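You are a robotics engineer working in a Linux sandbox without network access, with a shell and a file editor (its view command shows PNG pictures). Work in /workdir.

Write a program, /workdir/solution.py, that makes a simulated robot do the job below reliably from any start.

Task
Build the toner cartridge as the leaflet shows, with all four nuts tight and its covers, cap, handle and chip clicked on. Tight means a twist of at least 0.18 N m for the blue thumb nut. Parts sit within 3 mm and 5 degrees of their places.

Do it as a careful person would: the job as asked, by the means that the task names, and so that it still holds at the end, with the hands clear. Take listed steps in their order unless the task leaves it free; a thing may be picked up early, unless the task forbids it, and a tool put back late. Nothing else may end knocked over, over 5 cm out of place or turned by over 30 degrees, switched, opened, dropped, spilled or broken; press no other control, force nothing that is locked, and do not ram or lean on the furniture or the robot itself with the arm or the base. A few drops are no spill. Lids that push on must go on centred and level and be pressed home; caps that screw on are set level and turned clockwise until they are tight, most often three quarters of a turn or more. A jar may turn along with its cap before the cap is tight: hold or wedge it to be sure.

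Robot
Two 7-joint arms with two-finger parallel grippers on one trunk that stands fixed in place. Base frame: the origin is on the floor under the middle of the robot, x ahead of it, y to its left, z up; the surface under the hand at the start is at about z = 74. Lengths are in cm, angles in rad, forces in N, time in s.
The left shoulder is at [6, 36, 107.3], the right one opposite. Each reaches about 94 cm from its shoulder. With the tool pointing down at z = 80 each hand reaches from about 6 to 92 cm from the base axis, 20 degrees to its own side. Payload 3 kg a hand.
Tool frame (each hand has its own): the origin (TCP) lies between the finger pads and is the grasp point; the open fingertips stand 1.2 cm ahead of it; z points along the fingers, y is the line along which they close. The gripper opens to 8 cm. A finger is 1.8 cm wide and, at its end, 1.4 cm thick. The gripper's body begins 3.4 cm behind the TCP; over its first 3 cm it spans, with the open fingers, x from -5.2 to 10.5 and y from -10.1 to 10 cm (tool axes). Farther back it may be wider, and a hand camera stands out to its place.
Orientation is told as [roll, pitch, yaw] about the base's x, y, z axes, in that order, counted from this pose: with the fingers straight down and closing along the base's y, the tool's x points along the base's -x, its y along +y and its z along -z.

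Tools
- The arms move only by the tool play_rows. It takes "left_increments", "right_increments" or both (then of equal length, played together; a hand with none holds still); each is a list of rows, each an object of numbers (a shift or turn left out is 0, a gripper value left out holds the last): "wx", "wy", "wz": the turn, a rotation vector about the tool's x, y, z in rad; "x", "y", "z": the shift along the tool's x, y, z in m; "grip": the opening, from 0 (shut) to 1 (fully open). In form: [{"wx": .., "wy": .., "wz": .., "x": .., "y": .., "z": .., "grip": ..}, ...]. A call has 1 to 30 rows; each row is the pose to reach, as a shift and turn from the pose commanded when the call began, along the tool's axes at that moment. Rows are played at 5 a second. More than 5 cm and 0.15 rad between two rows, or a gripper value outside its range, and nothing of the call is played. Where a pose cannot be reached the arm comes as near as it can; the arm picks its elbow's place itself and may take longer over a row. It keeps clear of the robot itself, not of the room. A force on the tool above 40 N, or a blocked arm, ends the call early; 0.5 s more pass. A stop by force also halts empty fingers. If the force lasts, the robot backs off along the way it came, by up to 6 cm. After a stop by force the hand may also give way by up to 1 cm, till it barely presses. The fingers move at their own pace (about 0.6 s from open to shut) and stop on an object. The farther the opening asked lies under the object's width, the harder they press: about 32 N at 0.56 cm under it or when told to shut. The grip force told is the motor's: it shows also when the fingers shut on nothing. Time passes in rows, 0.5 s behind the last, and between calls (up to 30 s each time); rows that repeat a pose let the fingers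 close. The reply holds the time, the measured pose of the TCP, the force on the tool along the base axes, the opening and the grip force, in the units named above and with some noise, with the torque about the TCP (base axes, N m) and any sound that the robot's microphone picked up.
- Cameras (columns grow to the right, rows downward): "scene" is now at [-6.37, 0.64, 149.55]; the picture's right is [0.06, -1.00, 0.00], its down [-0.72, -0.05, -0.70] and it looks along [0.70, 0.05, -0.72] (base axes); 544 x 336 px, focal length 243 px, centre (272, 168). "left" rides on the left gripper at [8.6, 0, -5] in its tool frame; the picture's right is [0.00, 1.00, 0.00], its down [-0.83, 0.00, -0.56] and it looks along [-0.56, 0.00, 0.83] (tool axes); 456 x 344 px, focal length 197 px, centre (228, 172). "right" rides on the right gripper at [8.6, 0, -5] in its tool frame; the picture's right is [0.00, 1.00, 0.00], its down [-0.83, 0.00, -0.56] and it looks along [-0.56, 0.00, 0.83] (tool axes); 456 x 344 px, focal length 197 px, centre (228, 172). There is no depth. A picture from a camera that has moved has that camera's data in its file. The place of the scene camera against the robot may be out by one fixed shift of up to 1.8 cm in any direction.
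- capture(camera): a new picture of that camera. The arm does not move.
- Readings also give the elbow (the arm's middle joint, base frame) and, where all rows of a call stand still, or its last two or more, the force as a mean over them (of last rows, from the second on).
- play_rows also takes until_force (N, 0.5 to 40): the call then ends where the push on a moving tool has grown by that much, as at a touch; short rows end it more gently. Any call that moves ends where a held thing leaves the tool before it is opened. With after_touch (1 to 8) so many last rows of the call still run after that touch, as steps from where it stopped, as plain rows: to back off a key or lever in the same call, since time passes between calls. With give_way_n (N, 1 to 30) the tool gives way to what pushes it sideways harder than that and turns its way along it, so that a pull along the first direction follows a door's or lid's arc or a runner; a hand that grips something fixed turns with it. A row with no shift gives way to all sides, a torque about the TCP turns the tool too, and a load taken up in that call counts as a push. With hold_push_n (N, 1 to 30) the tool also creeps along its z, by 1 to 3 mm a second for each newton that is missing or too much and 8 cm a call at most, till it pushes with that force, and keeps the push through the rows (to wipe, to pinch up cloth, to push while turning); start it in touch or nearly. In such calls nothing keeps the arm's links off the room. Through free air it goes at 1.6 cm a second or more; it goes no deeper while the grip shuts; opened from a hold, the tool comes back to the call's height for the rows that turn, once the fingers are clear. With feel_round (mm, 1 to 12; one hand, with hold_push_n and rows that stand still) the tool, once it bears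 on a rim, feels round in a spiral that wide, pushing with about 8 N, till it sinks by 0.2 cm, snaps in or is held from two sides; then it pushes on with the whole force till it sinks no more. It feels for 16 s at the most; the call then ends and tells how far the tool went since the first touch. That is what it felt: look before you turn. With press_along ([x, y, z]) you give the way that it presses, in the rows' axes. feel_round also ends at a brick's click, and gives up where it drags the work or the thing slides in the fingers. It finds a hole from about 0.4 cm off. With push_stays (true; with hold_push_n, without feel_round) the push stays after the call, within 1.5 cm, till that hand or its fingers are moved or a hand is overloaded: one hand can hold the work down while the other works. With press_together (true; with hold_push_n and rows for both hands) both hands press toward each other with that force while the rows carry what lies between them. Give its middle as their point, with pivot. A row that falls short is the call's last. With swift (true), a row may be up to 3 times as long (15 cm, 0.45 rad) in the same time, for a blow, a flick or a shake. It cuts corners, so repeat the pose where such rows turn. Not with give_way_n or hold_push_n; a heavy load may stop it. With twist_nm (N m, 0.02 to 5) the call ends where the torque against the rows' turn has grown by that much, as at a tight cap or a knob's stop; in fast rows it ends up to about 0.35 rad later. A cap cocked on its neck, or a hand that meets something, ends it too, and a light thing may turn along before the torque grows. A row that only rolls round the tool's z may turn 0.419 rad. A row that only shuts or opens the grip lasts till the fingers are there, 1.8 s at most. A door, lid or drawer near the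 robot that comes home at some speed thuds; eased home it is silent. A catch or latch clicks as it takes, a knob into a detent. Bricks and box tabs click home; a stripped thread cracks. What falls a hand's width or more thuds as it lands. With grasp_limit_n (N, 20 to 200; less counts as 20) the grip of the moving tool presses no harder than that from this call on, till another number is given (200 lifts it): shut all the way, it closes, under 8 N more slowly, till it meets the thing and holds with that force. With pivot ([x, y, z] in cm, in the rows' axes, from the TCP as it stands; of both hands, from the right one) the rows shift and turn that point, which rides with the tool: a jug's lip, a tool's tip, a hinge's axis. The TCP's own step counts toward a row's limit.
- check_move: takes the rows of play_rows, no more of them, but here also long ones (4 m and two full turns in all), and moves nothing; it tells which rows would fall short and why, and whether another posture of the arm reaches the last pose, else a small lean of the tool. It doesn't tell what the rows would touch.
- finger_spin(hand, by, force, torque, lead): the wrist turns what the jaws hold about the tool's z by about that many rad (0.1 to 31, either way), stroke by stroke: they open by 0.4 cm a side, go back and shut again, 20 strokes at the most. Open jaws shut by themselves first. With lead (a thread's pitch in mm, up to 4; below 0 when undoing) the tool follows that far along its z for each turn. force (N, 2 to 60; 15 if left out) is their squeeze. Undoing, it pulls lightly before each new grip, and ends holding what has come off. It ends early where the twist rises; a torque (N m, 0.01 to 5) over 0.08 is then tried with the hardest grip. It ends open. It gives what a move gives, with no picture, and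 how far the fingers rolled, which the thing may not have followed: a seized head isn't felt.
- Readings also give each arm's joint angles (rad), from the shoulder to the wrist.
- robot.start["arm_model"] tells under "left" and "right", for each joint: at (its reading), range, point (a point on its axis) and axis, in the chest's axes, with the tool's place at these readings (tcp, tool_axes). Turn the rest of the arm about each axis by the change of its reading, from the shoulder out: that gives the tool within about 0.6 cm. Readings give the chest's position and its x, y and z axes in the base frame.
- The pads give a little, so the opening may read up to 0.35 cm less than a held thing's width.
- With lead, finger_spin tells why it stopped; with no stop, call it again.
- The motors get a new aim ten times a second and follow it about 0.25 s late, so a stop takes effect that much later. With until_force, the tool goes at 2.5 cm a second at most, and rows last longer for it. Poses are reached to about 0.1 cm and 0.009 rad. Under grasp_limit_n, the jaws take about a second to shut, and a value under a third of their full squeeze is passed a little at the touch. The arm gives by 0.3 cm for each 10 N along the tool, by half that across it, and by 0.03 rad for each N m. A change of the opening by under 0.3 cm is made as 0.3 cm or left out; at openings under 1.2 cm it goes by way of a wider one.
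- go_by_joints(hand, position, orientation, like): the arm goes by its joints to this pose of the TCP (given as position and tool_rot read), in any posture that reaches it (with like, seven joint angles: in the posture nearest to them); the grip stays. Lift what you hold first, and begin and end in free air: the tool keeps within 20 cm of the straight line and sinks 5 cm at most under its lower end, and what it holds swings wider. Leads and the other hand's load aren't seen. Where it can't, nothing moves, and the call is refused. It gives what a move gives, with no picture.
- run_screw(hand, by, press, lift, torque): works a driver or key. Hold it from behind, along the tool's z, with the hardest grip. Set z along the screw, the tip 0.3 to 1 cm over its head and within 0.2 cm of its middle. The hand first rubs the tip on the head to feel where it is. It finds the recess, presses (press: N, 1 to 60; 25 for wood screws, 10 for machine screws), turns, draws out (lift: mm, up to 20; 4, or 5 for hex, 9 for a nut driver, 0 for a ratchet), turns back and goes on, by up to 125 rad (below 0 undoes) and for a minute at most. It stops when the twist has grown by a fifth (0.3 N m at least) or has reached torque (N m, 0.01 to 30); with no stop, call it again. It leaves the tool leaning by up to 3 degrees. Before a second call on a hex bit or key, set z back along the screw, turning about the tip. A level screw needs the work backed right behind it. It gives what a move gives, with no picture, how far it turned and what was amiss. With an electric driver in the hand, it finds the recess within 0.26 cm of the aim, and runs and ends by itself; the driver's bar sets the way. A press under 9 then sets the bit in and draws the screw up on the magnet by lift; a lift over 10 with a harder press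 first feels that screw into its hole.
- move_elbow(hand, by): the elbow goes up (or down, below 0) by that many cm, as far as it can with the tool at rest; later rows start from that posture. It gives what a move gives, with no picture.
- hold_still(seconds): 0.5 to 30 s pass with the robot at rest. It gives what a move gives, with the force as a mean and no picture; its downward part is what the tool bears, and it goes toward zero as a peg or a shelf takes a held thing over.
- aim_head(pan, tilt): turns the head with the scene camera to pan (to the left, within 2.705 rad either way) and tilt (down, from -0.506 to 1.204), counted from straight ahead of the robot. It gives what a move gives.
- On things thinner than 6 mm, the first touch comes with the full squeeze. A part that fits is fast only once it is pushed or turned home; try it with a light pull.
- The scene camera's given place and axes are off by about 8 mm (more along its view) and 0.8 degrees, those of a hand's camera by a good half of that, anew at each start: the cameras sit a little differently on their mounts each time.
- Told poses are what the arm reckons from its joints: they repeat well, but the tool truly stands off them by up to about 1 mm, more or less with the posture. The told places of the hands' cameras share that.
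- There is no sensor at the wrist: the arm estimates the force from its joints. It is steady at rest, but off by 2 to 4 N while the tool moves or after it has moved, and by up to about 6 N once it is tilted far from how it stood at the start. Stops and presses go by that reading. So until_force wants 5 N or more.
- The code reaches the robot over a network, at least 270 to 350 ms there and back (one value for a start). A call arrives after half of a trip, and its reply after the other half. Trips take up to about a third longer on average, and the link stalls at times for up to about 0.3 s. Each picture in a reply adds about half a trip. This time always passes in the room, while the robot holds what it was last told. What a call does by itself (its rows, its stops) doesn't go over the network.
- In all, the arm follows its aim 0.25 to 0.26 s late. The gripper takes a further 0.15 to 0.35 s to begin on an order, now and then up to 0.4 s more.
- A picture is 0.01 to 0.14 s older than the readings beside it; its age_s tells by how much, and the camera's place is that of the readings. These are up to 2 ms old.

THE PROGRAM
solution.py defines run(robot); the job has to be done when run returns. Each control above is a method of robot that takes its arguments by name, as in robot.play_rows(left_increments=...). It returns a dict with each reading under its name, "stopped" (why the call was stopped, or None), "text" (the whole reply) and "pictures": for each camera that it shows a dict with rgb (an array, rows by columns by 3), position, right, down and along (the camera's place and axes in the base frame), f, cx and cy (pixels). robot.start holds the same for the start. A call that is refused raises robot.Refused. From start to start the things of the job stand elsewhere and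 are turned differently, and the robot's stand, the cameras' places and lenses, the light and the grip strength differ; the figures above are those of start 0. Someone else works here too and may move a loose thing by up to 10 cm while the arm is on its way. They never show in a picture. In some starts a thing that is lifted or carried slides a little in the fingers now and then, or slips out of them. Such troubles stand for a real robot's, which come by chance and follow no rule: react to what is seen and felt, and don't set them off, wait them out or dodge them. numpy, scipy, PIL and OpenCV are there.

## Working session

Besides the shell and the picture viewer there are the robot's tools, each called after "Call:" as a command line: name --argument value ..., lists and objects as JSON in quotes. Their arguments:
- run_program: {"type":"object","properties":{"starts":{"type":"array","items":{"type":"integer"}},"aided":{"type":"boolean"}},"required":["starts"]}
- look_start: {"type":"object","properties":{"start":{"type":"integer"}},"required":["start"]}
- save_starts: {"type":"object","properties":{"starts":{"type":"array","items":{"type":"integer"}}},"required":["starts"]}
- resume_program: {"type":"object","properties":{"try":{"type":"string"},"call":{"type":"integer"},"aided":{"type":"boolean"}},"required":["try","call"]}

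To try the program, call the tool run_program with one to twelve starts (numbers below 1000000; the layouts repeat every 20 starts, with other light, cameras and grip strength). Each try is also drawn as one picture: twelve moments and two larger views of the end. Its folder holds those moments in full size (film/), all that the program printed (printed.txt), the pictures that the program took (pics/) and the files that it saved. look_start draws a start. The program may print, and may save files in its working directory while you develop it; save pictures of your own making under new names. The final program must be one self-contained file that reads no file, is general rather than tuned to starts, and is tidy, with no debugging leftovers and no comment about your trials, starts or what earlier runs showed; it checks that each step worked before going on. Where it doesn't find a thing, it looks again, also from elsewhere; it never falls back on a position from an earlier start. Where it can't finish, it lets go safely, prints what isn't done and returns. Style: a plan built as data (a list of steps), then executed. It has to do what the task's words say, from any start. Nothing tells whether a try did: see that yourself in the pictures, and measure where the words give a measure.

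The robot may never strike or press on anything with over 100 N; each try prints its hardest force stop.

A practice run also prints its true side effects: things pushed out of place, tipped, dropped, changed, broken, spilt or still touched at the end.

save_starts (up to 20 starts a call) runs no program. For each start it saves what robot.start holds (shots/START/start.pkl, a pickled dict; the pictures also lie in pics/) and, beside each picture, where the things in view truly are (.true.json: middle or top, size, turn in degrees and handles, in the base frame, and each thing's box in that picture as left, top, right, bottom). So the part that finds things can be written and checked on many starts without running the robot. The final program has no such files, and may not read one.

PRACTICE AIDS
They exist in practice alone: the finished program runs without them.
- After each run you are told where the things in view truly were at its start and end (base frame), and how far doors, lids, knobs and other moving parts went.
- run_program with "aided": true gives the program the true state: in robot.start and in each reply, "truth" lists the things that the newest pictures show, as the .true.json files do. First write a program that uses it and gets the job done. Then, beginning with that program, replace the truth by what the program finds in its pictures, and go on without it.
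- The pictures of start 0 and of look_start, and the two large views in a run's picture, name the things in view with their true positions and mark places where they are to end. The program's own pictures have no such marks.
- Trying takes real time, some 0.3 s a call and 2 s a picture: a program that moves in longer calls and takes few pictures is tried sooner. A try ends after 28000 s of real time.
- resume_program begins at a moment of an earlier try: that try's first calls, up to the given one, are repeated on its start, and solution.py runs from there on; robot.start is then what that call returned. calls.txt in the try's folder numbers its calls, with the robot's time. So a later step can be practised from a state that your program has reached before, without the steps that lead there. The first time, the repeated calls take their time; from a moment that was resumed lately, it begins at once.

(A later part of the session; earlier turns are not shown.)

```bash
cd /workdir && cat src/60_world.py src/50_arms.py
```

```text
# ---------------------------------------------------------------- what stands where

WORK_AREA = grid(np.arange(42, 96, 0.5), np.arange(-66, 70, 0.5))
STANDING = ("housing", "rack", "mat", "tray")
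ANY_LEVEL = (0.3, 1.5, 2.7, 4.0)
CRISP, SEEN, SURE, PLAIN = 0.55, 1.0, 1.35, 0.6
STANDING_PLAY = np.array([0.4, 0.4, 0.1, 0.003, 0.003, 0.03])


def levelled(frame):
    return flat(*frame[:2, 3], TABLE, heading(frame))


class Obstacles:
    """The table and the things (shape, pose) that a hand or a part has to keep clear of."""

    def __init__(self, things):
        self.broad = [(shape, inverse(frame)) for shape, frame in things if shape.step > 0.6]
        self.points = np.concatenate([np.zeros((0, 3))] + [
            apply(frame, np.r_[shape.lines[:, :3], shape.skin[:0 if shape.step > 0.6 else None, :3]])
            for shape, frame in things])

    def gap(self, shape, frame):
        """The room around a shape at this pose; of more than 2 cm nothing is told."""
        corners = apply(frame, shape.corners)
        low, high = corners.min(0) - 2, corners.max(0) + 2
        near = self.points[self.points[:, 2] > low[2]]
        near = near[((near > low) & (near < high)).all(1)]
        return min(low[2] + 2 - TABLE, shape.distance(apply(inverse(frame), near)).min(initial=2),
                   *(other.distance(apply(back, corners)).min() for other, back in self.broad))


class World:
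    """The robot's two arms, and the things as they were last seen."""

    def __init__(self, robot):
        self.robot, news = robot, dict(robot.start)
        self.arms = self.left, self.right = [Arm(robot, name, news) for name in ("left", "right")]
        self.standing, self.loose, self.mounted, self.clicked = {}, [], {}, set()

    @property
    def housing(self):
        return self.standing["housing"]

    @property
    def bodies(self):
        return list(self.standing.values()) + self.loose

    @property
    def plates(self):
        return [body for body in self.standing.values() if body.shape.paint == "slate"]

    def others(self, *but):
        return [(body.shape, body.frame) for body in self.bodies if body not in but]

    def partner(self, arm):
        return self.right if arm is self.left else self.left

    def hand(self, arm):
        return hand_shape(arm.opening), arm.tool

    def assemble(self):
        """Makes the housing's shape that of all that is mounted so far."""
        self.housing.shape = housing_shape()
        for seat, height in self.mounted.items():
            self.housing.shape.add(KINDS[seat.name].shape, shift(z=height) @ seat.frame)

    # ---- moving

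    def room_for(self, arm, opening=None):
        """A function that tells the room around the arm's hand, and what it holds, at a pose of the tool."""
        obstacles = Obstacles(self.others(arm.held) + [self.hand(self.partner(arm))])
        load = [(hand_shape(max(arm.opening, round(opening or 0, 1))), np.eye(4))]
        load += [(arm.held.shape, arm.in_hand)] if arm.held else []
        return lambda tool: min(obstacles.gap(shape, tool @ frame) for shape, frame in load)

    def travel(self, arm, goal, opening=None):
        """Takes the hand up, across and down to the goal, by the lowest way that keeps clear."""
        if arm.pressing:
            arm.back_off()
        room, pace = self.room_for(arm, opening), 3.5 if arm.held else 4.5
        lowest = min(arm.aim[2, 3], goal[2, 3])
        ways = sorted(itertools.product(np.arange(0, 27, 1.5), (0, 8, 18)), key=sum)
        for rise, back in ways:
            up, over = (shift(z=max(lowest + rise - frame[2, 3], 0)) @ frame for frame in (arm.aim, goal))
            corners = [up, shift(-back) @ up, shift(-back) @ over, over] if back else [up, over]
            across = (frame for a, b in zip(corners, corners[1:]) for frame in arm.path(a, b, 3))
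            if all(room(frame) > 1.3 for frame in itertools.chain((over, up), across)):
                legs = [(up, 2)] + [(corner, pace) for corner in corners[1:]] + [(goal, 2)]
                return arm.go(legs, opening)
        raise Trouble(f"there is no free way for the {arm.name} hand")

    def park(self, arm):
        if not alike(arm.aim, arm.home, 2, 0.1):
            self.travel(arm, arm.home)

    # ---- looking

    def look(self, arm):
        data = arm.call("capture", camera=arm.name)["pictures"][arm.name]
        if arm.cast is None:
            arm.cast = colour_cast(data["rgb"])
        hands = [(hand_shape(arm.opening, False), arm.tool), self.hand(self.partner(arm))]
        return Picture(data, arm.tool @ arm.mount, arm.cast, hands)

    def view(self, arm, target, distance, yaw=0.0, pitch=0.0, aside=0.0):
        """A picture of the target, from as near to the given distance and side as the hand can go."""
        middle = arm.easiest_yaw(pose(target))
        tool = tool_at(target, middle + np.clip(wrap(yaw - middle), -2.4, 2.4), pitch)
        opening = None if arm.held else 8.0
        tool, room = tool @ pose(aside * Y - apply(arm.mount, distance * Z)), self.room_for(arm, opening)
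        for _ in range(60):
            if arm.spare(tool) < 1.5:
                tool = pose(unit(arm.shoulder - tool[:3, 3])) @ tool
            elif room(tool) < 1.9:
                tool = shift(-0.5, 0, 1) @ tool
        with contextlib.suppress(Unreached):
            self.travel(arm, tool, opening)
        return self.look(arm)

    def nearer_arm(self, point):
        return min(self.arms, key=lambda arm: np.linalg.norm(arm.shoulder - point))

    def vacancy(self, body):
        """A function that tells at which poses the body would not lie inside another."""
        solid = [(shape, inverse(frame)) for shape, frame in self.others(body)
                 if (shape.paint == "slate") == (body.shape.paint == "slate")]
        probes = body.shape.middle + np.outer(np.linspace(-0.35, 0.35, 5) * np.ptp(body.shape.corners[:, 0]), X)
        if body.name in STANDING:
            probes[:, 1] = np.array([-0.35, 0.35, 0, -0.35, 0.35]) * np.ptp(body.shape.corners[:, 1])

        def vacant(frames):
            points = apply_each(frames, probes).reshape(-1, 3)
            if body.name in STANDING:
                points[:, 2] = TABLE + 0.2
            inside = np.any([np.zeros(len(points))] + [s.distance(apply(back, points)) < 0.08 for s, back in solid], 0)
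            return inside.reshape(-1, 5).sum(1) < 2
        return vacant

    def spot(self, pictures, body, spots, levels):
        """The likeliest body like this one that the pictures show over the spots, apart from those already known."""
        kind, others, vacant, leeway = KINDS[body.name], self.others(body), self.vacancy(body), self.leeway(body)
        frames = guesses(pictures, kind, body.shape, spots, levels, vacant)
        found = pick_out(pictures, body.shape, frames, leeway, others, vacant, level=True)
        if found and body.name not in STANDING:
            found += pick_out(pictures, body.shape, np.array([b.frame for b in found] * 3), leeway, others, vacant)
        return right_way_round(pictures, kind, likeliest(pictures, kind, found, leeway, others), others)

    @staticmethod
    def leeway(body):
        """The steps by which a search shifts and turns a guess."""
        if body.name in STANDING:
            return np.array([1.2, 1.2, 0.3, 1e-4, 1e-4, 0.1])
        return KINDS[body.name].play(0.6, min(0.3, 1.0 / body.shape.radius))

    @staticmethod
    def adopt(body, found, enough=SEEN):
        """Takes over the pose of what was found, if that is convincing."""
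        if found is None or found.merit < enough:
            return False
        body.frame, body.match, body.rating = found.frame, found.match, found.rating
        return True

    def stood(self, pictures, body, frame, reaches=(3, 2, 1.5, 1.5)):
        """A standing body, fitted to the pictures from about this pose."""
        found = Body(body.shape, levelled(frame), STANDING_PLAY)
        fit(pictures, [found], self.others(body), reaches)
        found.rating = rating(pictures, body.shape, found.frame[None])[0]
        return found

    def track(self, picture, body):
        """Corrects a standing body's pose by a close picture; returns whether it still is about where it was."""
        near = self.stood([picture], body, body.frame)
        wide = max((self.stood([picture], body, body.frame @ shift(y=y), (8, 5, 3, 2, 1.5, 1.5)) for y in (0, -0.2, 0.2)),
                   key=lambda found: found.match)
        found = wide if wide.match > near.match + 0.02 else near
        return found.match > CRISP - 0.07 and alike(found.frame, body.frame, 0.7, 0.04) and self.adopt(body, found, 0)

    def refind_standing(self, pictures, body):
        frames = improve(pictures, body.shape, np.array([levelled(body.frame)] * 10), self.leeway(body), level=True)
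        kept, best = (self.stood(pictures, body, frame, (6, 4, 3, 2, 1.5)) for frame in (body.frame, frames[0]))
        if max(kept.merit, best.merit) < SURE:
            spots = WORK_AREA[np.linalg.norm(WORK_AREA - body.centre[:2], axis=1) < 14]
            far = self.spot(pictures, body, spots, [KINDS[body.name].level])
            best = best_of([best, far and self.stood(pictures, body, far.frame)])
        found = best if best.merit > kept.merit + 0.03 else kept
        return found.match > CRISP and self.adopt(body, found, 0.8)

    def refind(self, pictures, body):
        """Finds a body again, where it was or some way off; returns whether the pictures show it."""
        if body.name in STANDING:
            return self.refind_standing(pictures, body)
        kind, others, leeway = KINDS[body.name], self.others(body), self.leeway(body)
        kept = judged(pictures, body.shape, body.frame, 0.3 * leeway, others)
        found = [kept] + pick_out(pictures, body.shape, np.array([body.frame] * 10), leeway, others)
        kept, best = (likeliest(pictures, kind, bodies, 0.5 * leeway, others) for bodies in ([kept], found))
        if kind.small or best.merit < SURE:
            spots = WORK_AREA[np.linalg.norm(WORK_AREA - body.centre[:2], axis=1) < (4 if kept.merit > SEEN else 14)]
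            levels = ANY_LEVEL if kept.merit < SEEN else [body.shape.lowest(body.frame) - TABLE]
            best = best_of([best, self.spot(pictures, body, spots, levels)])
        best = kept if kept.merit + (0.02 if kind.small else 0.1) > best.merit else best
        return self.adopt(body, right_way_round(pictures, kind, best, others) if kind.dots else best)

    def oversee(self, arm):
        """Finds the housing anew, in a picture that shows all of it."""
        picture = self.view(arm, self.housing.centre, 25, 0, 0.3)
        if not self.refind([picture], self.housing):
            self.search(self.housing)

    def hover(self, arm, tool, opening):
        """Takes the hand to a pose given in the housing's frame, and sees from there where the housing is."""
        for again in (False, True):
            self.travel(arm, self.housing.frame @ tool, opening)
            if self.track(self.look(arm), self.housing) or again:
                return
            self.oversee(arm)

    def search(self, body):
        """Looks for a body all over the table, beginning where it was last seen."""
        places = sorted(grid([56, 74], [-40, -14, 12, 38], [TABLE]), key=lambda p: np.linalg.norm(p - body.centre))
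        levels = [KINDS[body.name].level] if body.name in STANDING else ANY_LEVEL
        for place in [np.r_[body.centre[:2], TABLE]] + places:
            arm = self.nearer_arm(place)
            self.park(self.partner(arm))
            pictures = [self.view(arm, place, 27, 0, 0.3, aside) for aside in (-6, 6)]
            spots = WORK_AREA[np.abs(WORK_AREA - place[:2]).max(1) < 22]
            if self.adopt(body, self.spot(pictures, body, spots, levels)):
                return
        raise Lost(f"the {body.name} is nowhere to be seen")

    def holds(self, pictures, arm, slides, doubt):
        """The held part fitted about where it was, and at its best if it may have slid between the pads.

        doubt: how much better it has to fit for each cm of a slide. Also gives by how much the slide wins.
        """
        part, kind, closing = arm.held, KINDS[arm.held.name], np.abs(arm.in_hand[1, :3]) > 0.7
        others, pads = self.others(part), np.c_[grid([-0.6, 0, 0.6], [0], [-0.3, 0.3, 0.9]), np.ones(9)]

        def gripped(frames):
            points = (inverse(frames) @ arm.tool @ pads.T).transpose(0, 2, 1)[..., :3]
            gaps = part.shape.distance(points.reshape(-1, 3)).reshape(len(frames), -1).min(1)
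            return gaps < part.shape.distance(apply(inverse(arm.in_hand), pads[:, :3])).min().clip(0) + 0.3

        def play(slide, turn):
            return kind.play(np.where(closing, 0.02, slide), np.where(closing, turn, 0.004))

        def gain(body):
            return body.merit - kept.merit - doubt * kind.travel(body.frame, kept.frame)

        starts = [part.frame @ shift(x / 10) for x in (range(-3, 4) if kind.round_axis == 0 else [0])]
        kept = best_of(judged(pictures, part.shape, frame, play(0.1, 0.015), others) for frame in starts)
        found, frames = [kept], np.array([part.frame] * 16)
        for slide in slides:
            if best_of(found).merit < SURE or slide < 1:
                turn = min(slide / 3, 1.5 * slide / part.shape.radius)
                found += pick_out(pictures, part.shape, frames, play(slide, turn), others, gripped)
        best = max(found, key=gain)
        return kept, best, gain(best)

    def check_hold(self, picture, arm, slides=(0.4, 1.2), least=0.1, suspect=False):
        """Finds how the held part sits in the fingers.

        A slide has to win by the least gain. Unless it shows plainly, the other hand looks too.
        """
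        part, other = arm.held, self.partner(arm)
        kept, best, gain = self.holds([picture], arm, slides, 0.25)
        if suspect or (least < gain < PLAIN and KINDS[part.name].travel(best.frame, kept.frame) > 0.3):
            try:
                pictures = [picture, self.view(other, part.centre, 32, -0.9 * other.side, -0.45)]
                kept, best, gain = self.holds(pictures, arm, slides, 0.15 if suspect else 0.25)
            finally:
                self.park(other)
        if gain < least or not self.adopt(part, best, SEEN - 0.1):
            self.adopt(part, kept, SEEN - 0.3)
        arm.in_hand = inverse(arm.tool) @ part.frame


# ---------------------------------------------------------------- arms

ROW, ROW_UNITS = ("x", "y", "z", "wx", "wy", "wz"), np.repeat((100, 1), 3)


class Trouble(Exception):
    """Something did not go as it should."""


class Unreached(Trouble):
    """An arm did not get to where it was sent."""


class Lost(Trouble):
    """A thing is nowhere to be seen."""


class Arm:
    """One arm: where it is, where it was told to be, what it holds, and its moves."""

    def __init__(self, robot, name, news):
        self.robot, self.name, self.news = robot, name, news
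        self.side = 1 if name == "left" else -1
        self.shoulder = np.add(robot.start["chest position"], robot.start["arm_model"][name]["point"][0])
        self.home = tool_at((58, 52 * self.side, 97))
        self.aim = self.tool
        view = robot.start["pictures"][name]
        axes = Rotation.from_matrix(np.stack([view["right"], view["down"], view["along"]], 1)).as_matrix()
        self.mount, self.cast = inverse(self.tool) @ pose(view["position"], axes), None
        self.held, self.move, self.in_hand = None, None, None
        self.shunned, self.clicks, self.pressing = [], 0, False

    def reading(self, what):
        return self.news[f"{self.name}_{what}"]

    @property
    def tool(self):
        turn = Rotation.from_euler("xyz", self.reading("tool_rot")).as_matrix()
        return pose(self.reading("position"), turn) @ DOWNWARD

    @property
    def opening(self):
        return round(self.reading("opening"), 1)

    def easiest_yaw(self, tools):
        """The yaw in the middle of the wrist's range at the tool's place."""
        offset = tools[..., :3, 3] - self.shoulder
        return np.arctan2(offset[..., 1], offset[..., 0]) - 0.785 * self.side

    def yaw(self, tools):
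        middle = self.easiest_yaw(tools)
        yaw = np.arctan2(-tools[..., 1, 0] - tools[..., 0, 1], tools[..., 1, 1] - tools[..., 0, 0])
        return middle + wrap(yaw - middle)

    def spare(self, tools):
        """By how many cm the poses lie within the arm's reach and the wrist's range."""
        pointing = tools[..., :3, 2]
        wrist = tools[..., :3, 3] - 20.7 * pointing - self.shoulder
        along = (wrist * pointing).sum(-1)
        stretch = np.hypot(along, np.linalg.norm(wrist - along[..., None] * pointing, axis=-1) - 8.8)
        return np.minimum(71.9 - stretch, 20 * (2.65 - np.abs(self.yaw(tools) - self.easiest_yaw(tools))))

    def strain(self, tools, steepest=1.1):
        """How awkward the poses are for this arm; infinite where it can't take them."""
        spare, lean, roll = self.spare(tools), math.pi - slant(tools), np.abs(tools[..., 2, 1])
        cost = (lean + 2 * roll + 0.15 * np.maximum(3 - spare, 0) + 0.05 * np.abs(self.yaw(tools) - self.yaw(self.aim))
                + 0.004 * apart(tools, self.aim)[0] + sum(2 * alike(tools, bad, 1.5, 0.35) for bad in self.shunned))
        return np.where((spare > 0.5) & (lean < steepest) & (roll < 0.4), cost, np.inf)

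    def path(self, start, goal, step):
        """Tool poses, a row apart, from one pose to another."""
        a, b = (np.r_[f[:3, 3], self.yaw(f), twist(turn_between(-Z, f[:3, 2]))[3:]] for f in (start, goal))
        turn = abs(b[3] - a[3]) + np.linalg.norm(b[4:] - a[4:])
        count = max(1, math.ceil(max(np.linalg.norm(b[:3] - a[:3]) / step, turn / min(0.14, step / 12))))
        between = (a + (b - a) * (i + 1) / count for i in range(count))
        return [shift(*c[:3]) @ spin(c[4:]) @ spin(Z * c[3]) @ DOWNWARD for c in between]

    def call(self, control, **arguments):
        """Works one of the robot's controls and takes in the reply."""
        reply = getattr(self.robot, control)(**arguments)
        self.news.update(reply)
        self.clicks += any(sound in str(reply.get("heard")) for sound in ("snap", "click"))
        if self.held:
            self.held.frame = self.tool @ self.in_hand
        return reply

    def rows(self, rows, **options):
        """Plays rows; returns why they were stopped, or None."""
        reply = self.call("play_rows", **{f"{self.name}_increments": rows}, **options)
        if reply["stopped"] or "hold_push_n" in options or any("out of reach" in key for key in reply):
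            self.aim = self.tool
        else:
            last = np.array([rows[-1].get(key, 0) for key in ROW])
            self.aim = self.aim @ untwist(last * ROW_UNITS)
        if self.held and self.opening < max(self.move.grip.width - 0.7, 0.1):
            lost, self.held = self.held, None
            lost.frame = shift(z=TABLE + 1 - lost.shape.lowest(lost.frame)) @ lost.frame
            raise Trouble(f"the {lost.name} slipped out of the fingers")
        return reply["stopped"]

    def play(self, frames, opening=None, delay=0, **options):
        """Plays the poses as rows, with a new opening after so many of them; returns why they were stopped, or None."""
        while frames:
            steps = [twist(inverse(self.aim) @ frame) / ROW_UNITS for frame in frames[:30]]
            rows = [dict(zip(ROW, map(float, step)))
                    for step in itertools.takewhile(lambda s: np.linalg.norm(s[3:]) < 2.8, steps)]
            if opening is not None and 0 <= delay < len(rows):
                rows[delay]["grip"] = min(opening / 8, 1.0)
            stopped = self.rows(rows, **options)
            if stopped or not alike(self.aim, frames[len(rows) - 1], 0.01, 0.001):
                return stopped or "fell short"
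            frames, delay = frames[len(rows):], delay - len(rows)
        return None

    def open(self, opening):
        self.held = None
        self.play([self.aim], opening)

    def shut(self):
        self.play([self.aim], 0.0)

    def feel(self, goal, step, force):
        """Moves slowly to the goal; returns whether something stood in the way."""
        return bool(self.play(self.path(self.aim, goal, step), until_force=force))

    def press(self, force, **options):
        """Presses straight down with this force."""
        self.rows([{}] * 6, hold_push_n=force, press_along=(-self.aim[2, :3]).tolist(), **options)

    def trim(self):
        """In free air: takes what the tool stands off its aim as lasting."""
        error = twist(inverse(self.aim) @ self.tool)
        self.aim = self.aim @ untwist(error * (0.6 if np.linalg.norm(error[:3]) < 0.2 else 1))

    def go(self, legs, opening=None):
        """Moves through free air, by legs: each a goal and the length of its rows. The fingers wait for the first."""
        frames, ends = [self.aim], []
        for goal, step in legs:
            frames += [] if alike(frames[-1], goal, 1e-3, 1e-4) else self.path(frames[-1], goal, step)
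            ends.append(len(frames))
        stopped = self.play(frames[1:] + [goal], opening, max(ends[0] - 2, 0))
        self.trim()
        if not alike(self.tool, goal, 1.0, 0.06):
            self.shunned.append(goal)
            raise Unreached(f"the {self.name} arm did not get there ({stopped})")

    def settle(self, goal, step=1.5):
        """Moves through free air to just this pose."""
        for _ in range(2):
            if not alike(self.tool, goal, 0.06, 0.006):
                self.go([(goal, step)])

    def back_off(self, distance=2.5):
        """Draws the hand back along its fingers."""
        goal = self.tool @ shift(z=-distance)
        self.pressing = False
        self.play(self.path(self.aim, goal, 1.0) + [goal])
        self.trim()
```

```bash
cd /workdir && cat dbg.py && cat v/x_quick.py && for r in runs/026* runs/027* runs/028*; do echo $r $(grep -a "=====" $r/log.txt | sed -E 's/^[0-9]+\|([0-9]+) ===== ([0-9]+) .*/\2:\1/' | awk -F: '{ if (NR>1) printf "%s:%d ", p, $2-t; p=$1; t=$2}'); done; tail -3 runs/026_start45/log.txt
```

```text
# ---- debugging tail (development only)
import pickle as _pk, time as _time, base64 as _b64, traceback as _tb
_STATE = None
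_ONLY = None
_LIMIT = 1500
_NM=dict(housing='housing',auger='auger',supply='supply',developer='developer',charge='charge',drum='imaging',bar='bearing',lid='lid',metering='metering',guard='guard',nut='nut',cap='cap',chip='chip',handle='handle')
class _Spy:
    def __init__(s,r):
        s._r,s.start,s.Refused=r,dict(r.start),r.Refused;s.n=0;s.truth=r.start.get('truth') or [];s.clock=r.start.get('clock',0);s.events=[];s.joints=[];s.f=open('log.txt','w');s.depth=0;s.t0=_time.time()
    def log(s,*a):
        print(f'[{s.n} {s.clock:.0f}]'+' '*s.depth,*a,file=s.f,flush=True)
    def __getattr__(s,name):
        f=getattr(s._r,name)
        def g(**k):
            try: r=f(**k)
            except s.Refused as e: s.log('REFUSED',name,e);s.n+=1;raise
            s.n+=1;s.clock=r.get('clock',s.clock)
            if r.get('truth'): s.truth=r['truth']
            if name!='capture':
                h=k.get('hand') or ('left' if 'left_increments' in k else 'right');o={q:v for q,v in k.items() if 'incr' not in q}
                F=np.array(r[h+'_ft_force']);odd=[q for q in r if 'out of reach' in q]
                s.joints.append((s.n,h,r[h+'_joint angles'],r[h+'_position'],r[h+'_tool_rot']))
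                if odd: s.log('  q',r[h+'_joint angles'])
                if 'feel_round' in k or name=='finger_spin':
                    s.log('  TEXT',{q:v for q,v in r.items() if q not in('text','pictures','truth') and not q.startswith(('left_','right_','chest','head pan'))});print(r['text'],file=open(f'text{s.n}.txt','w'))
                if r['stopped'] or r.get('heard') or odd or o or np.abs(F).max()>7 or s.verbose:
                    s.log('  .',h[0],o,'at',_r(r[h+'_position']),'F',_r(F,1),'M',_r(r[h+'_moment']),'op',r[h+'_opening'],r[h+'_finger_force'],r['stopped'] or '',r.get('heard') or '',[(q,r[q]) for q in odd] or '')
            return r
        return g
    verbose=False
def _r(v,n=2): return np.round(np.asarray(v,float),n).tolist()
def _err(b):
    c=[np.array(q['centre']) for q in _R.truth if _NM.get(b.name,'#') in q['name']]
    m=apply(b.frame,KINDS[b.name].shape.middle) if b.name in KINDS else b.centre
    return _r(min((m-x for x in c),key=np.linalg.norm)) if c else ''
def _seats(): return [s.arguments[0] for s in PLAN if s.skill.__name__=='mount']
def _snap(w):
    return dict(standing=[(b.name,b.frame) for b in w.standing.values()],loose=[(b.name,b.frame) for b in w.loose],
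        clicked=[_seats().index(s) for s in w.clicked],mounted=[(_seats().index(s),h) for s,h in w.mounted.items()],
        arms=[dict(mount=a.mount,cast=a.cast,aim=a.aim,pressing=a.pressing,in_hand=a.in_hand,tool=a.tool,opening=a.opening,held=w.bodies.index(a.held) if a.held else None) for a in w.arms])
def _restore(w,d):
    mk=lambda n,f:Body(leaflet_shape() if n=='leaflet' else KINDS[n].shape,f,name=n)
    w.standing={n:mk(n,f) for n,f in d['standing']};w.loose=[mk(n,f) for n,f in d['loose']]
    w.mounted={_seats()[i]:h for i,h in d['mounted']}
    w.clicked={_seats()[i] for i in d.get('clicked',())}
    if w.mounted: w.assemble()
    for a,q in zip(w.arms,d['arms']):
        a.mount,a.cast,a.aim,a.pressing,a.in_hand=q['mount'],q['cast'],q['aim'],q['pressing'],q['in_hand']
        a.held=None if q['held'] is None else w.bodies[q['held']]
def _pics(ps): return [dict(call=p.call,name=p.name,camera=p.camera,cast=p.cast,hands=p.hinfo) for p in ps]
def _wrap(owner,name,after=None,before=None):
    f=owner[name] if isinstance(owner,dict) else getattr(owner,name)
    def g(*a,**k):
        b=before(*a,**k) if before else None;_R.depth+=1;t=_time.process_time()
        try: x=f(*a,**k)
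        except Trouble as e: _R.depth-=1;_R.log(name,'TROUBLE',e);raise
        _R.depth-=1
        m=after(x,b,*a,**k) if after else x
        if m is not None: _R.log(name,m,f'cpu{_time.process_time()-t:.1f}' if _time.process_time()-t>1.5 else '')
        return x
    if isinstance(owner,dict): owner[name]=g
    else: setattr(owner,name,g)
def _ev(kind,w,ps,b):
    e=dict(i=len(_R.events),kind=kind,n=_R.n,snap=_snap(w),pics=_pics(ps),body=w.bodies.index(b) if b in w.bodies else None,name=b.name,before=b.frame,truth=_R.truth);_R.events.append(e);return e
def _moved(x,e,b):
    e['after']=b.frame;d=twist(inverse(e['before'])@b.frame)
    return f"#{e['i']} {b.name} {x} {b.match:.2f}/{b.rating:.2f} d{_r(d[:3])}{_r(d[3:],3)} at{_r(b.centre)} slant{slant(b.frame):.2f} err{_err(b)}"
def _look(x,b,w,arm):
    x.call=_R.n;x.name=arm.name;x.hinfo=[(arm.opening,arm.tool),(w.partner(arm).opening,w.partner(arm).tool)]
def _mv(m): return m and f"{m.arm.name} seat={m.seated is not None} c{m.cost:.2f} w{m.grip.width} lean{[round(float(math.pi-slant(m.tool(i))),2) for i in range(len(m.frames))]} tool{_r(m.tool()[:3,3])} to{_r(m.frames[-1][:3,3])}"
def _rel(w,arm,seat):
    p=arm.held
    return p and _r(twist(inverse(w.housing.frame@seat.frame)@p.frame)[:3])
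def _patch():
    G=globals()
    _wrap(World,'look',_look)
    _wrap(World,'refind',lambda x,e,w,ps,b:_moved(x,e,b),lambda w,ps,b:_ev('refind',w,ps,b))
    _wrap(World,'check_hold',lambda x,e,w,p,a,**k:_moved('',e,a.held),lambda w,p,a,**k:_ev('hold',w,[p],a.held))
    def hl(x,e,w,ps,a,sl,doubt):
        k,b,gain=x;d=twist(inverse(k.frame)@b.frame);k.name=b.name=a.held.name
        if len(ps)>1: e=_ev('hold2',w,ps,a.held);e['after']=b.frame
        if len(ps)>1 or b.merit>k.merit+.08: return f"{'#%d'%e['i'] if e else ''} n{len(ps)} gain {gain:.2f} kept {k.merit:.2f}{_err(k)} best {b.merit:.2f}{_err(b)} d{_r(d[:3])}{_r(d[3:])}"
    _wrap(World,'holds',hl)
    _wrap(World,'track',lambda x,e,w,p,b:_moved(x,e,b),lambda w,p,b:_ev('track',w,[p],b))
    _wrap(World,'oversee',lambda *a:'')
    _wrap(World,'search',lambda x,e,w,b:f'{b.name} {b.merit:.2f} {_r(b.centre)} err{_err(b)}')
    _wrap(World,'travel');_wrap(Arm,'go')
    _wrap(G,'route',lambda x,b,*a:_mv(x) or 'None');_wrap(G,'stance',lambda x,b,*a,**k:_mv(x) or 'None')
    _wrap(G,'take',lambda x,b,w,p,m:f"op {m.arm.reading('opening')} f {m.arm.reading('finger_force')}")
    _wrap(G,'put_on',lambda x,b,w,arm,seat,*a:f'{x} rel{_rel(w,arm,seat)}')
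    def loud(*a,**k): _R.verbose=True
    def quiet(x,*a,**k): _R.verbose=False;return x
    for n in ('push',): _wrap(G,n,quiet,loud)
    for n in ('make_room','set_down','press_home','screw_down','height_on_stud','hold_down','ease_in'): _wrap(G,n,lambda x,*a,**k:str(x))
    _wrap(G,'examine',lambda x,b,w,arm,p,t:f'{x} '+str(min((_r(misfit(w,p,s)) for s in _seats() if s.name==p.name),default='')))
def run(robot):
    global _R
    _R=_Spy(robot);first,last=0,99
    _R.start.setdefault('arm_model',{h:{'point':[[6,y,0]]} for h,y in(('left',36),('right',-36))})
    _R.start.setdefault('pictures',{})
    for h in('left','right'): _R.start['pictures'].setdefault(h,dict(right=X,down=Y,along=Z,position=X))
    world=World(_R);_patch()
    if '_extra' in globals(): _extra(world)
    if _STATE and _R.clock>0:
        d=_pk.loads(_b64.b64decode(_STATE));_restore(world,d['snap']);first,last=d['first'],d['last'];_R.n=d['call'];_R.log('resumed')
        for t in d.get('skip',()): pass
    states={}
    def wrapped(i,step):
        def skill(w,*a):
            if _ONLY and i>1 and i not in _ONLY(w.housing.frame[0,3],w.housing.frame[1,3]): return
            if _R.clock>_LIMIT: raise Over
            _R.log(f'===== {i} {step.title} (wall {_time.time()-_R.t0:.0f} cpu {_time.process_time():.0f})');states.setdefault(i,dict(call=_R.n,snap=_snap(w)));_pk.dump(states,open('states.pkl','wb'))
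            try: step.skill(w,*a)
            except (Trouble,robot.Refused) as e: _R.log('STOP',e);raise
            finally: _pk.dump(_R.events,open('events.pkl','wb'));_pk.dump(_R.joints,open('joints.pkl','wb'))
            if i==0: _R.log('; '.join(f'{b.name} {b.merit:.2f} {_err(b)}' for b in w.bodies),'leaflet',_r(w.standing['leaflet'].frame[:3,3]))
        return step._replace(skill=skill)
    import builtins
    globals()['print']=lambda *a,**k: builtins.print(*a,**k) if k or not str(a[0]).startswith('Done') else None
    try: left=carry_out(world,[wrapped(i,s) for i,s in enumerate(PLAN)][first:last+1],2);print('END',_R.clock,[s.title for s in left[:2]])
    except Over: print('OVER TIME')
    except Exception: print(_tb.format_exc()[-900:]);_R.log(_tb.format_exc())
    states[99]=dict(call=_R.n,snap=_snap(world));_pk.dump(states,open('states.pkl','wb'))
    recover(world)
    for arm in world.arms:
        with contextlib.suppress(Trouble): world.park(arm)
    _R.f.close()
def _extra(world):
    G=globals();real=G['stroke'];call=Arm.call
    G['stroke']=lambda arm:real(arm) or True
    def c(self,control,**k):
        if control=='finger_spin': return dict(stopped='torque asked for')
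        return call(self,control,**k)
    Arm.call=c
    h=G['height_on_stud']
    G['height_on_stud']=lambda *a:0*h(*a)
runs/026_start40 [0 0] ===== 0 find the parts (wall 0 cpu 0):0 [12 32] ===== 1 set the housing within reach (wall 85 cpu 29):0 [12 32] ===== 2 lay in the auger (wall 85 cpu 29):0 [105 228] ===== 3 lay in the supply roller (wall 367 cpu 50):0 [126 263] ===== 4 lay in the developer roller (wall 429 cpu 53):0 [153 312] ===== 5 lay in the charge roller (wall 525 cpu 57):0 [175 351] ===== 6 lay in the drum (wall 590 cpu 60):0 [197 389] ===== 7 put on the left bearing bar (wall 659 cpu 65):0 [299 566] ===== 8 put on the right bearing bar (wall 955 cpu 80):0 [331 619] ===== 9 click on the hopper lid (wall 1042 cpu 84):0 [363 672] ===== 10 put on the metering bar (wall 1141 cpu 88):0 [398 735] ===== 10 put on the metering bar (wall 1232 cpu 97):0 [423 785] ===== 11 put on nut 1 (wall 1314 cpu 103):0 [447 832] ===== 12 put on nut 2 (wall 1406 cpu 113):0 [466 863] ===== 13 put on nut 3 (wall 1460 cpu 117):0 [488 904] ===== 14 put on nut 4 (wall 1542 cpu 126):0 [509 942] ===== 15 tighten nut 1 (wall 1610 cpu 131):0 [539 1060] ===== 16 tighten nut 2 (wall 2264 cpu 133):0 [559 1149] ===== 17 tighten nut 3 (wall 2751 cpu 134):0 [586 1254] ===== 18 tighten nut 4 (wall 3530 cpu 136):0
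runs/026_start41 [0 0] ===== 0 find the parts (wall 0 cpu 0):0 [12 32] ===== 1 set the housing within reach (wall 82 cpu 28):0 [23 68] ===== 2 lay in the auger (wall 118 cpu 29):0 [49 110] ===== 3 lay in the supply roller (wall 174 cpu 33):0 [71 145] ===== 4 lay in the developer roller (wall 214 cpu 35):0 [96 188] ===== 5 lay in the charge roller (wall 271 cpu 39):0 [116 224] ===== 6 lay in the drum (wall 332 cpu 42):0 [140 262] ===== 7 put on the left bearing bar (wall 410 cpu 48):0 [169 314] ===== 8 put on the right bearing bar (wall 507 cpu 52):0 [210 378] ===== 9 click on the hopper lid (wall 631 cpu 56):0 [237 420] ===== 10 put on the metering bar (wall 728 cpu 59):0 [258 457] ===== 11 put on nut 1 (wall 791 cpu 62):0 [279 489] ===== 12 put on nut 2 (wall 849 cpu 67):0 [301 526] ===== 13 put on nut 3 (wall 912 cpu 72):0 [321 559] ===== 14 put on nut 4 (wall 974 cpu 78):0 [345 602] ===== 15 tighten nut 1 (wall 1042 cpu 83):0 [374 725] ===== 16 tighten nut 2 (wall 1554 cpu 85):0 [397 817] ===== 17 tighten nut 3 (wall 2008 cpu 86):0 [425 930] ===== 18 tighten nut 4 (wall 2882 cpu 88):0 [446 1027] ===== 19 click on the drum guard (wall 3555 cpu 89):0 [480 1088] ===== 20 click on the chip (wall 3735 cpu 93):0 [484 1096] ===== 21 click on the handle (wall 3751 cpu 98):0 [488 1108] ===== 22 click on the cap (wall 3776 cpu 108):0 [514 1151] ===== 20 click on the chip (wall 3868 cpu 113):0
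runs/026_start45 [0 0] ===== 0 find the parts (wall 0 cpu 0):0 [12 32] ===== 1 set the housing within reach (wall 84 cpu 28):0 [12 32] ===== 2 lay in the auger (wall 84 cpu 28):0 [39 100] ===== 3 lay in the supply roller (wall 163 cpu 33):0 [59 133] ===== 4 lay in the developer roller (wall 198 cpu 35):0 [84 179] ===== 5 lay in the charge roller (wall 262 cpu 40):0 [109 223] ===== 6 lay in the drum (wall 339 cpu 44):0 [130 257] ===== 7 put on the left bearing bar (wall 405 cpu 47):0 [172 330] ===== 8 put on the right bearing bar (wall 542 cpu 52):0 [198 368] ===== 9 click on the hopper lid (wall 598 cpu 55):0 [228 415] ===== 10 put on the metering bar (wall 707 cpu 58):0 [253 458] ===== 11 put on nut 1 (wall 779 cpu 61):0 [273 489] ===== 12 put on nut 2 (wall 829 cpu 65):0 [293 524] ===== 13 put on nut 3 (wall 879 cpu 71):0 [340 616] ===== 14 put on nut 4 (wall 1027 cpu 88):0 [377 684] ===== 15 tighten nut 1 (wall 1128 cpu 97):0 [421 795] ===== 16 tighten nut 2 (wall 1382 cpu 100):0 [449 904] ===== 17 tighten nut 3 (wall 2042 cpu 102):0 [476 1012] ===== 18 tighten nut 4 (wall 2850 cpu 104):0 [523 1172] ===== 15 tighten nut 1 (wall 3864 cpu 108):0 [552 1295] ===== 19 click on the drum guard (wall 4569 cpu 110):0 [583 1347] ===== 20 click on the chip (wall 4698 cpu 114):0 [625 1435] ===== 21 click on the handle (wall 4911 cpu 121):0
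runs/026_start51 [0 0] ===== 0 find the parts (wall 0 cpu 0):0 [12 31] ===== 1 set the housing within reach (wall 84 cpu 28):0 [24 69] ===== 2 lay in the auger (wall 120 cpu 29):0 [54 120] ===== 3 lay in the supply roller (wall 185 cpu 33):0 [74 150] ===== 4 lay in the developer roller (wall 221 cpu 36):0 [99 192] ===== 5 lay in the charge roller (wall 276 cpu 40):0 [143 267] ===== 6 lay in the drum (wall 411 cpu 52):0
runs/027_start51 [168 315] ===== 6 lay in the drum (wall 0 cpu 1):0
runs/028_start48 [0 0] ===== 0 find the parts (wall 0 cpu 1):0 [12 34] ===== 1 set the housing within reach (wall 121 cpu 34):0 [24 74] ===== 2 lay in the auger (wall 165 cpu 35):0 [48 110] ===== 3 lay in the supply roller (wall 225 cpu 39):0 [70 147] ===== 4 lay in the developer roller (wall 280 cpu 43):0 [91 181] ===== 5 lay in the charge roller (wall 339 cpu 47):0 [112 218] ===== 6 lay in the drum (wall 398 cpu 53):0 [133 253] ===== 7 put on the left bearing bar (wall 455 cpu 58):0 [181 344] ===== 8 put on the right bearing bar (wall 602 cpu 64):0 [214 391] ===== 9 click on the hopper lid (wall 681 cpu 67):0 [247 441] ===== 10 put on the metering bar (wall 776 cpu 71):0 [269 480] ===== 11 put on nut 1 (wall 841 cpu 74):0 [291 517] ===== 12 put on nut 2 (wall 917 cpu 79):0 [314 552] ===== 13 put on nut 3 (wall 983 cpu 84):0 [341 600] ===== 14 put on nut 4 (wall 1086 cpu 89):0 [361 631] ===== 15 tighten nut 1 (wall 1145 cpu 97):0 [381 678] ===== 16 tighten nut 2 (wall 1341 cpu 99):0 [394 704] ===== 17 tighten nut 3 (wall 1477 cpu 100):0 [413 748] ===== 18 tighten nut 4 (wall 1676 cpu 102):0 [425 771] ===== 19 click on the drum guard (wall 1813 cpu 103):0 [470 865] ===== 20 click on the chip (wall 2084 cpu 112):0 [573 1039] ===== 21 click on the handle (wall 2429 cpu 129):0
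runs/028_start50 [0 0] ===== 0 find the parts (wall 0 cpu 1):0 [12 32] ===== 1 set the housing within reach (wall 104 cpu 30):0 [12 32] ===== 2 lay in the auger (wall 104 cpu 30):0 [35 87] ===== 3 lay in the supply roller (wall 174 cpu 34):0 [58 124] ===== 4 lay in the developer roller (wall 230 cpu 37):0 [79 159] ===== 5 lay in the charge roller (wall 288 cpu 42):0 [102 198] ===== 6 lay in the drum (wall 353 cpu 49):0 [122 233] ===== 7 put on the left bearing bar (wall 415 cpu 54):0 [150 280] ===== 8 put on the right bearing bar (wall 483 cpu 57):0 [370 624] ===== 9 click on the hopper lid (wall 1204 cpu 82):0 [402 672] ===== 10 put on the metering bar (wall 1305 cpu 85):0 [424 711] ===== 11 put on nut 1 (wall 1372 cpu 89):0 [447 748] ===== 12 put on nut 2 (wall 1443 cpu 94):0 [472 790] ===== 13 put on nut 3 (wall 1540 cpu 98):0 [494 827] ===== 14 put on nut 4 (wall 1608 cpu 103):0 [517 866] ===== 15 tighten nut 1 (wall 1691 cpu 107):0 [537 909] ===== 16 tighten nut 2 (wall 1883 cpu 109):0 [547 930] ===== 17 tighten nut 3 (wall 1992 cpu 110):0 [569 977] ===== 18 tighten nut 4 (wall 2177 cpu 113):0 [584 1005] ===== 19 click on the drum guard (wall 2304 cpu 114):0 [617 1074] ===== 20 click on the chip (wall 2585 cpu 121):0 [621 1085] ===== 21 click on the handle (wall 2599 cpu 123):0 [670 1171] ===== 22 click on the cap (wall 2800 cpu 131):0
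runs/028_start52 [0 0] ===== 0 find the parts (wall 0 cpu 1):0 [12 32] ===== 1 set the housing within reach (wall 106 cpu 29):0 [23 68] ===== 2 lay in the auger (wall 142 cpu 30):0 [69 136] ===== 3 lay in the supply roller (wall 260 cpu 47):0
runs/028_start54 [0 0] ===== 0 find the parts (wall 0 cpu 1):0 [12 34] ===== 1 set the housing within reach (wall 118 cpu 32):0 [23 73] ===== 2 lay in the auger (wall 160 cpu 33):0 [43 106] ===== 3 lay in the supply roller (wall 211 cpu 37):0 [65 142] ===== 4 lay in the developer roller (wall 267 cpu 40):0 [89 184] ===== 5 lay in the charge roller (wall 336 cpu 46):0 [112 224] ===== 6 lay in the drum (wall 400 cpu 49):0 [131 258] ===== 7 put on the left bearing bar (wall 455 cpu 53):0 [163 314] ===== 8 put on the right bearing bar (wall 540 cpu 57):0 [189 354] ===== 9 click on the hopper lid (wall 611 cpu 60):0 [222 406] ===== 10 put on the metering bar (wall 719 cpu 63):0 [246 467] ===== 11 put on nut 1 (wall 892 cpu 67):0 [271 525] ===== 12 put on nut 2 (wall 1094 cpu 72):0 [293 561] ===== 13 put on nut 3 (wall 1173 cpu 77):0 [314 596] ===== 14 put on nut 4 (wall 1239 cpu 82):0 [340 646] ===== 15 tighten nut 1 (wall 1316 cpu 88):0 [358 688] ===== 16 tighten nut 2 (wall 1508 cpu 90):0 [369 712] ===== 17 tighten nut 3 (wall 1649 cpu 91):0 [390 759] ===== 18 tighten nut 4 (wall 1831 cpu 93):0 [402 783] ===== 19 click on the drum guard (wall 1925 cpu 94):0 [439 860] ===== 20 click on the chip (wall 2156 cpu 98):0 [482 934] ===== 21 click on the handle (wall 2309 cpu 105):0
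runs/028_start58 [0 0] ===== 0 find the parts (wall 0 cpu 1):0 [12 32] ===== 1 set the housing within reach (wall 107 cpu 30):0 [23 70] ===== 2 lay in the auger (wall 149 cpu 31):0 [44 105] ===== 3 lay in the supply roller (wall 200 cpu 36):0 [66 140] ===== 4 lay in the developer roller (wall 258 cpu 39):0 [89 176] ===== 5 lay in the charge roller (wall 318 cpu 44):0 [111 213] ===== 6 lay in the drum (wall 378 cpu 49):0 [133 249] ===== 7 put on the left bearing bar (wall 435 cpu 54):0 [177 324] ===== 8 put on the right bearing bar (wall 556 cpu 59):0 [237 413] ===== 9 click on the hopper lid (wall 725 cpu 67):0 [266 457] ===== 10 put on the metering bar (wall 829 cpu 70):0 [287 493] ===== 11 put on nut 1 (wall 900 cpu 74):0 [309 532] ===== 12 put on nut 2 (wall 984 cpu 80):0 [328 561] ===== 13 put on nut 3 (wall 1042 cpu 84):0 [351 600] ===== 14 put on nut 4 (wall 1117 cpu 90):0 [371 632] ===== 15 tighten nut 1 (wall 1174 cpu 94):0 [388 672] ===== 16 tighten nut 2 (wall 1369 cpu 96):0 [401 696] ===== 17 tighten nut 3 (wall 1513 cpu 97):0 [421 738] ===== 18 tighten nut 4 (wall 1700 cpu 99):0 [434 764] ===== 19 click on the drum guard (wall 1823 cpu 101):0 [465 831] ===== 20 click on the chip (wall 2055 cpu 108):0 [469 844] ===== 21 click on the handle (wall 2067 cpu 109):0 [513 922] ===== 22 click on the cap (wall 2207 cpu 117):0
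runs/028_start61 [0 0] ===== 0 find the parts (wall 0 cpu 1):0 [12 33] ===== 1 set the housing within reach (wall 106 cpu 30):0 [24 72] ===== 2 lay in the auger (wall 145 cpu 31):0 [105 214] ===== 3 lay in the supply roller (wall 391 cpu 51):0 [127 249] ===== 4 lay in the developer roller (wall 447 cpu 54):0 [147 282] ===== 5 lay in the charge roller (wall 502 cpu 61):0
runs/028_start71 [0 0] ===== 0 find the parts (wall 0 cpu 1):0 [12 34] ===== 1 set the housing within reach (wall 119 cpu 33):0 [23 72] ===== 2 lay in the auger (wall 161 cpu 34):0 [57 125] ===== 3 lay in the supply roller (wall 241 cpu 39):0 [80 162] ===== 4 lay in the developer roller (wall 299 cpu 42):0 [101 198] ===== 5 lay in the charge roller (wall 357 cpu 47):0 [125 237] ===== 6 lay in the drum (wall 420 cpu 50):0 [148 274] ===== 7 put on the left bearing bar (wall 479 cpu 54):0 [196 357] ===== 8 put on the right bearing bar (wall 607 cpu 61):0 [225 400] ===== 9 click on the hopper lid (wall 681 cpu 64):0 [254 443] ===== 10 put on the metering bar (wall 767 cpu 67):0 [276 482] ===== 11 put on nut 1 (wall 830 cpu 71):0 [299 518] ===== 12 put on nut 2 (wall 905 cpu 76):0 [320 551] ===== 13 put on nut 3 (wall 964 cpu 81):0 [345 594] ===== 14 put on nut 4 (wall 1052 cpu 87):0 [363 622] ===== 15 tighten nut 1 (wall 1103 cpu 91):0 [382 665] ===== 16 tighten nut 2 (wall 1311 cpu 93):0 [394 688] ===== 17 tighten nut 3 (wall 1443 cpu 95):0 [411 728] ===== 18 tighten nut 4 (wall 1611 cpu 97):0 [426 754] ===== 19 click on the drum guard (wall 1732 cpu 98):0 [456 818] ===== 20 click on the chip (wall 1940 cpu 105):0 [486 872] ===== 21 click on the handle (wall 2068 cpu 110):0
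runs/028_start77 [0 0] ===== 0 find the parts (wall 0 cpu 1):0 [12 34] ===== 1 set the housing within reach (wall 120 cpu 32):0 [12 34] ===== 2 lay in the auger (wall 120 cpu 33):0 [34 89] ===== 3 lay in the supply roller (wall 191 cpu 36):0 [57 127] ===== 4 lay in the developer roller (wall 249 cpu 40):0 [80 164] ===== 5 lay in the charge roller (wall 312 cpu 44):0 [103 203] ===== 6 lay in the drum (wall 378 cpu 50):0 [134 258] ===== 7 put on the left bearing bar (wall 466 cpu 60):0 [162 306] ===== 8 put on the right bearing bar (wall 537 cpu 63):0 [190 347] ===== 9 click on the hopper lid (wall 622 cpu 66):0 [220 393] ===== 10 put on the metering bar (wall 720 cpu 70):0 [244 435] ===== 11 put on nut 1 (wall 791 cpu 73):0 [267 472] ===== 12 put on nut 2 (wall 864 cpu 79):0 [288 504] ===== 13 put on nut 3 (wall 926 cpu 84):0 [310 540] ===== 14 put on nut 4 (wall 991 cpu 90):0 [337 590] ===== 15 tighten nut 1 (wall 1078 cpu 96):0 [353 631] ===== 16 tighten nut 2 (wall 1274 cpu 98):0 [365 654] ===== 17 tighten nut 3 (wall 1394 cpu 99):0 [384 696] ===== 18 tighten nut 4 (wall 1555 cpu 101):0 [395 720] ===== 19 click on the drum guard (wall 1668 cpu 103):0 [427 786] ===== 20 click on the chip (wall 1900 cpu 109):0 [472 866] ===== 21 click on the handle (wall 2065 cpu 116):0
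[683 1533] is_on True 
[687 1537] refind #176 housing True 0.63/0.94 d[-0.05, -0.07, -0.01][0.001, 0.002, 0.005] at[72.34, 6.3, 77.31] slant0.00 err[-0.07, -0.0, -0.01] 
[687 1537] refind #177 cap True 0.77/1.46 d[0.06, -0.1, -0.05][0.0, 0.003, 0.222] at[66.72, -1.8, 78.59] slant0.00 err[0.02, 0.0, -0.21] 
```

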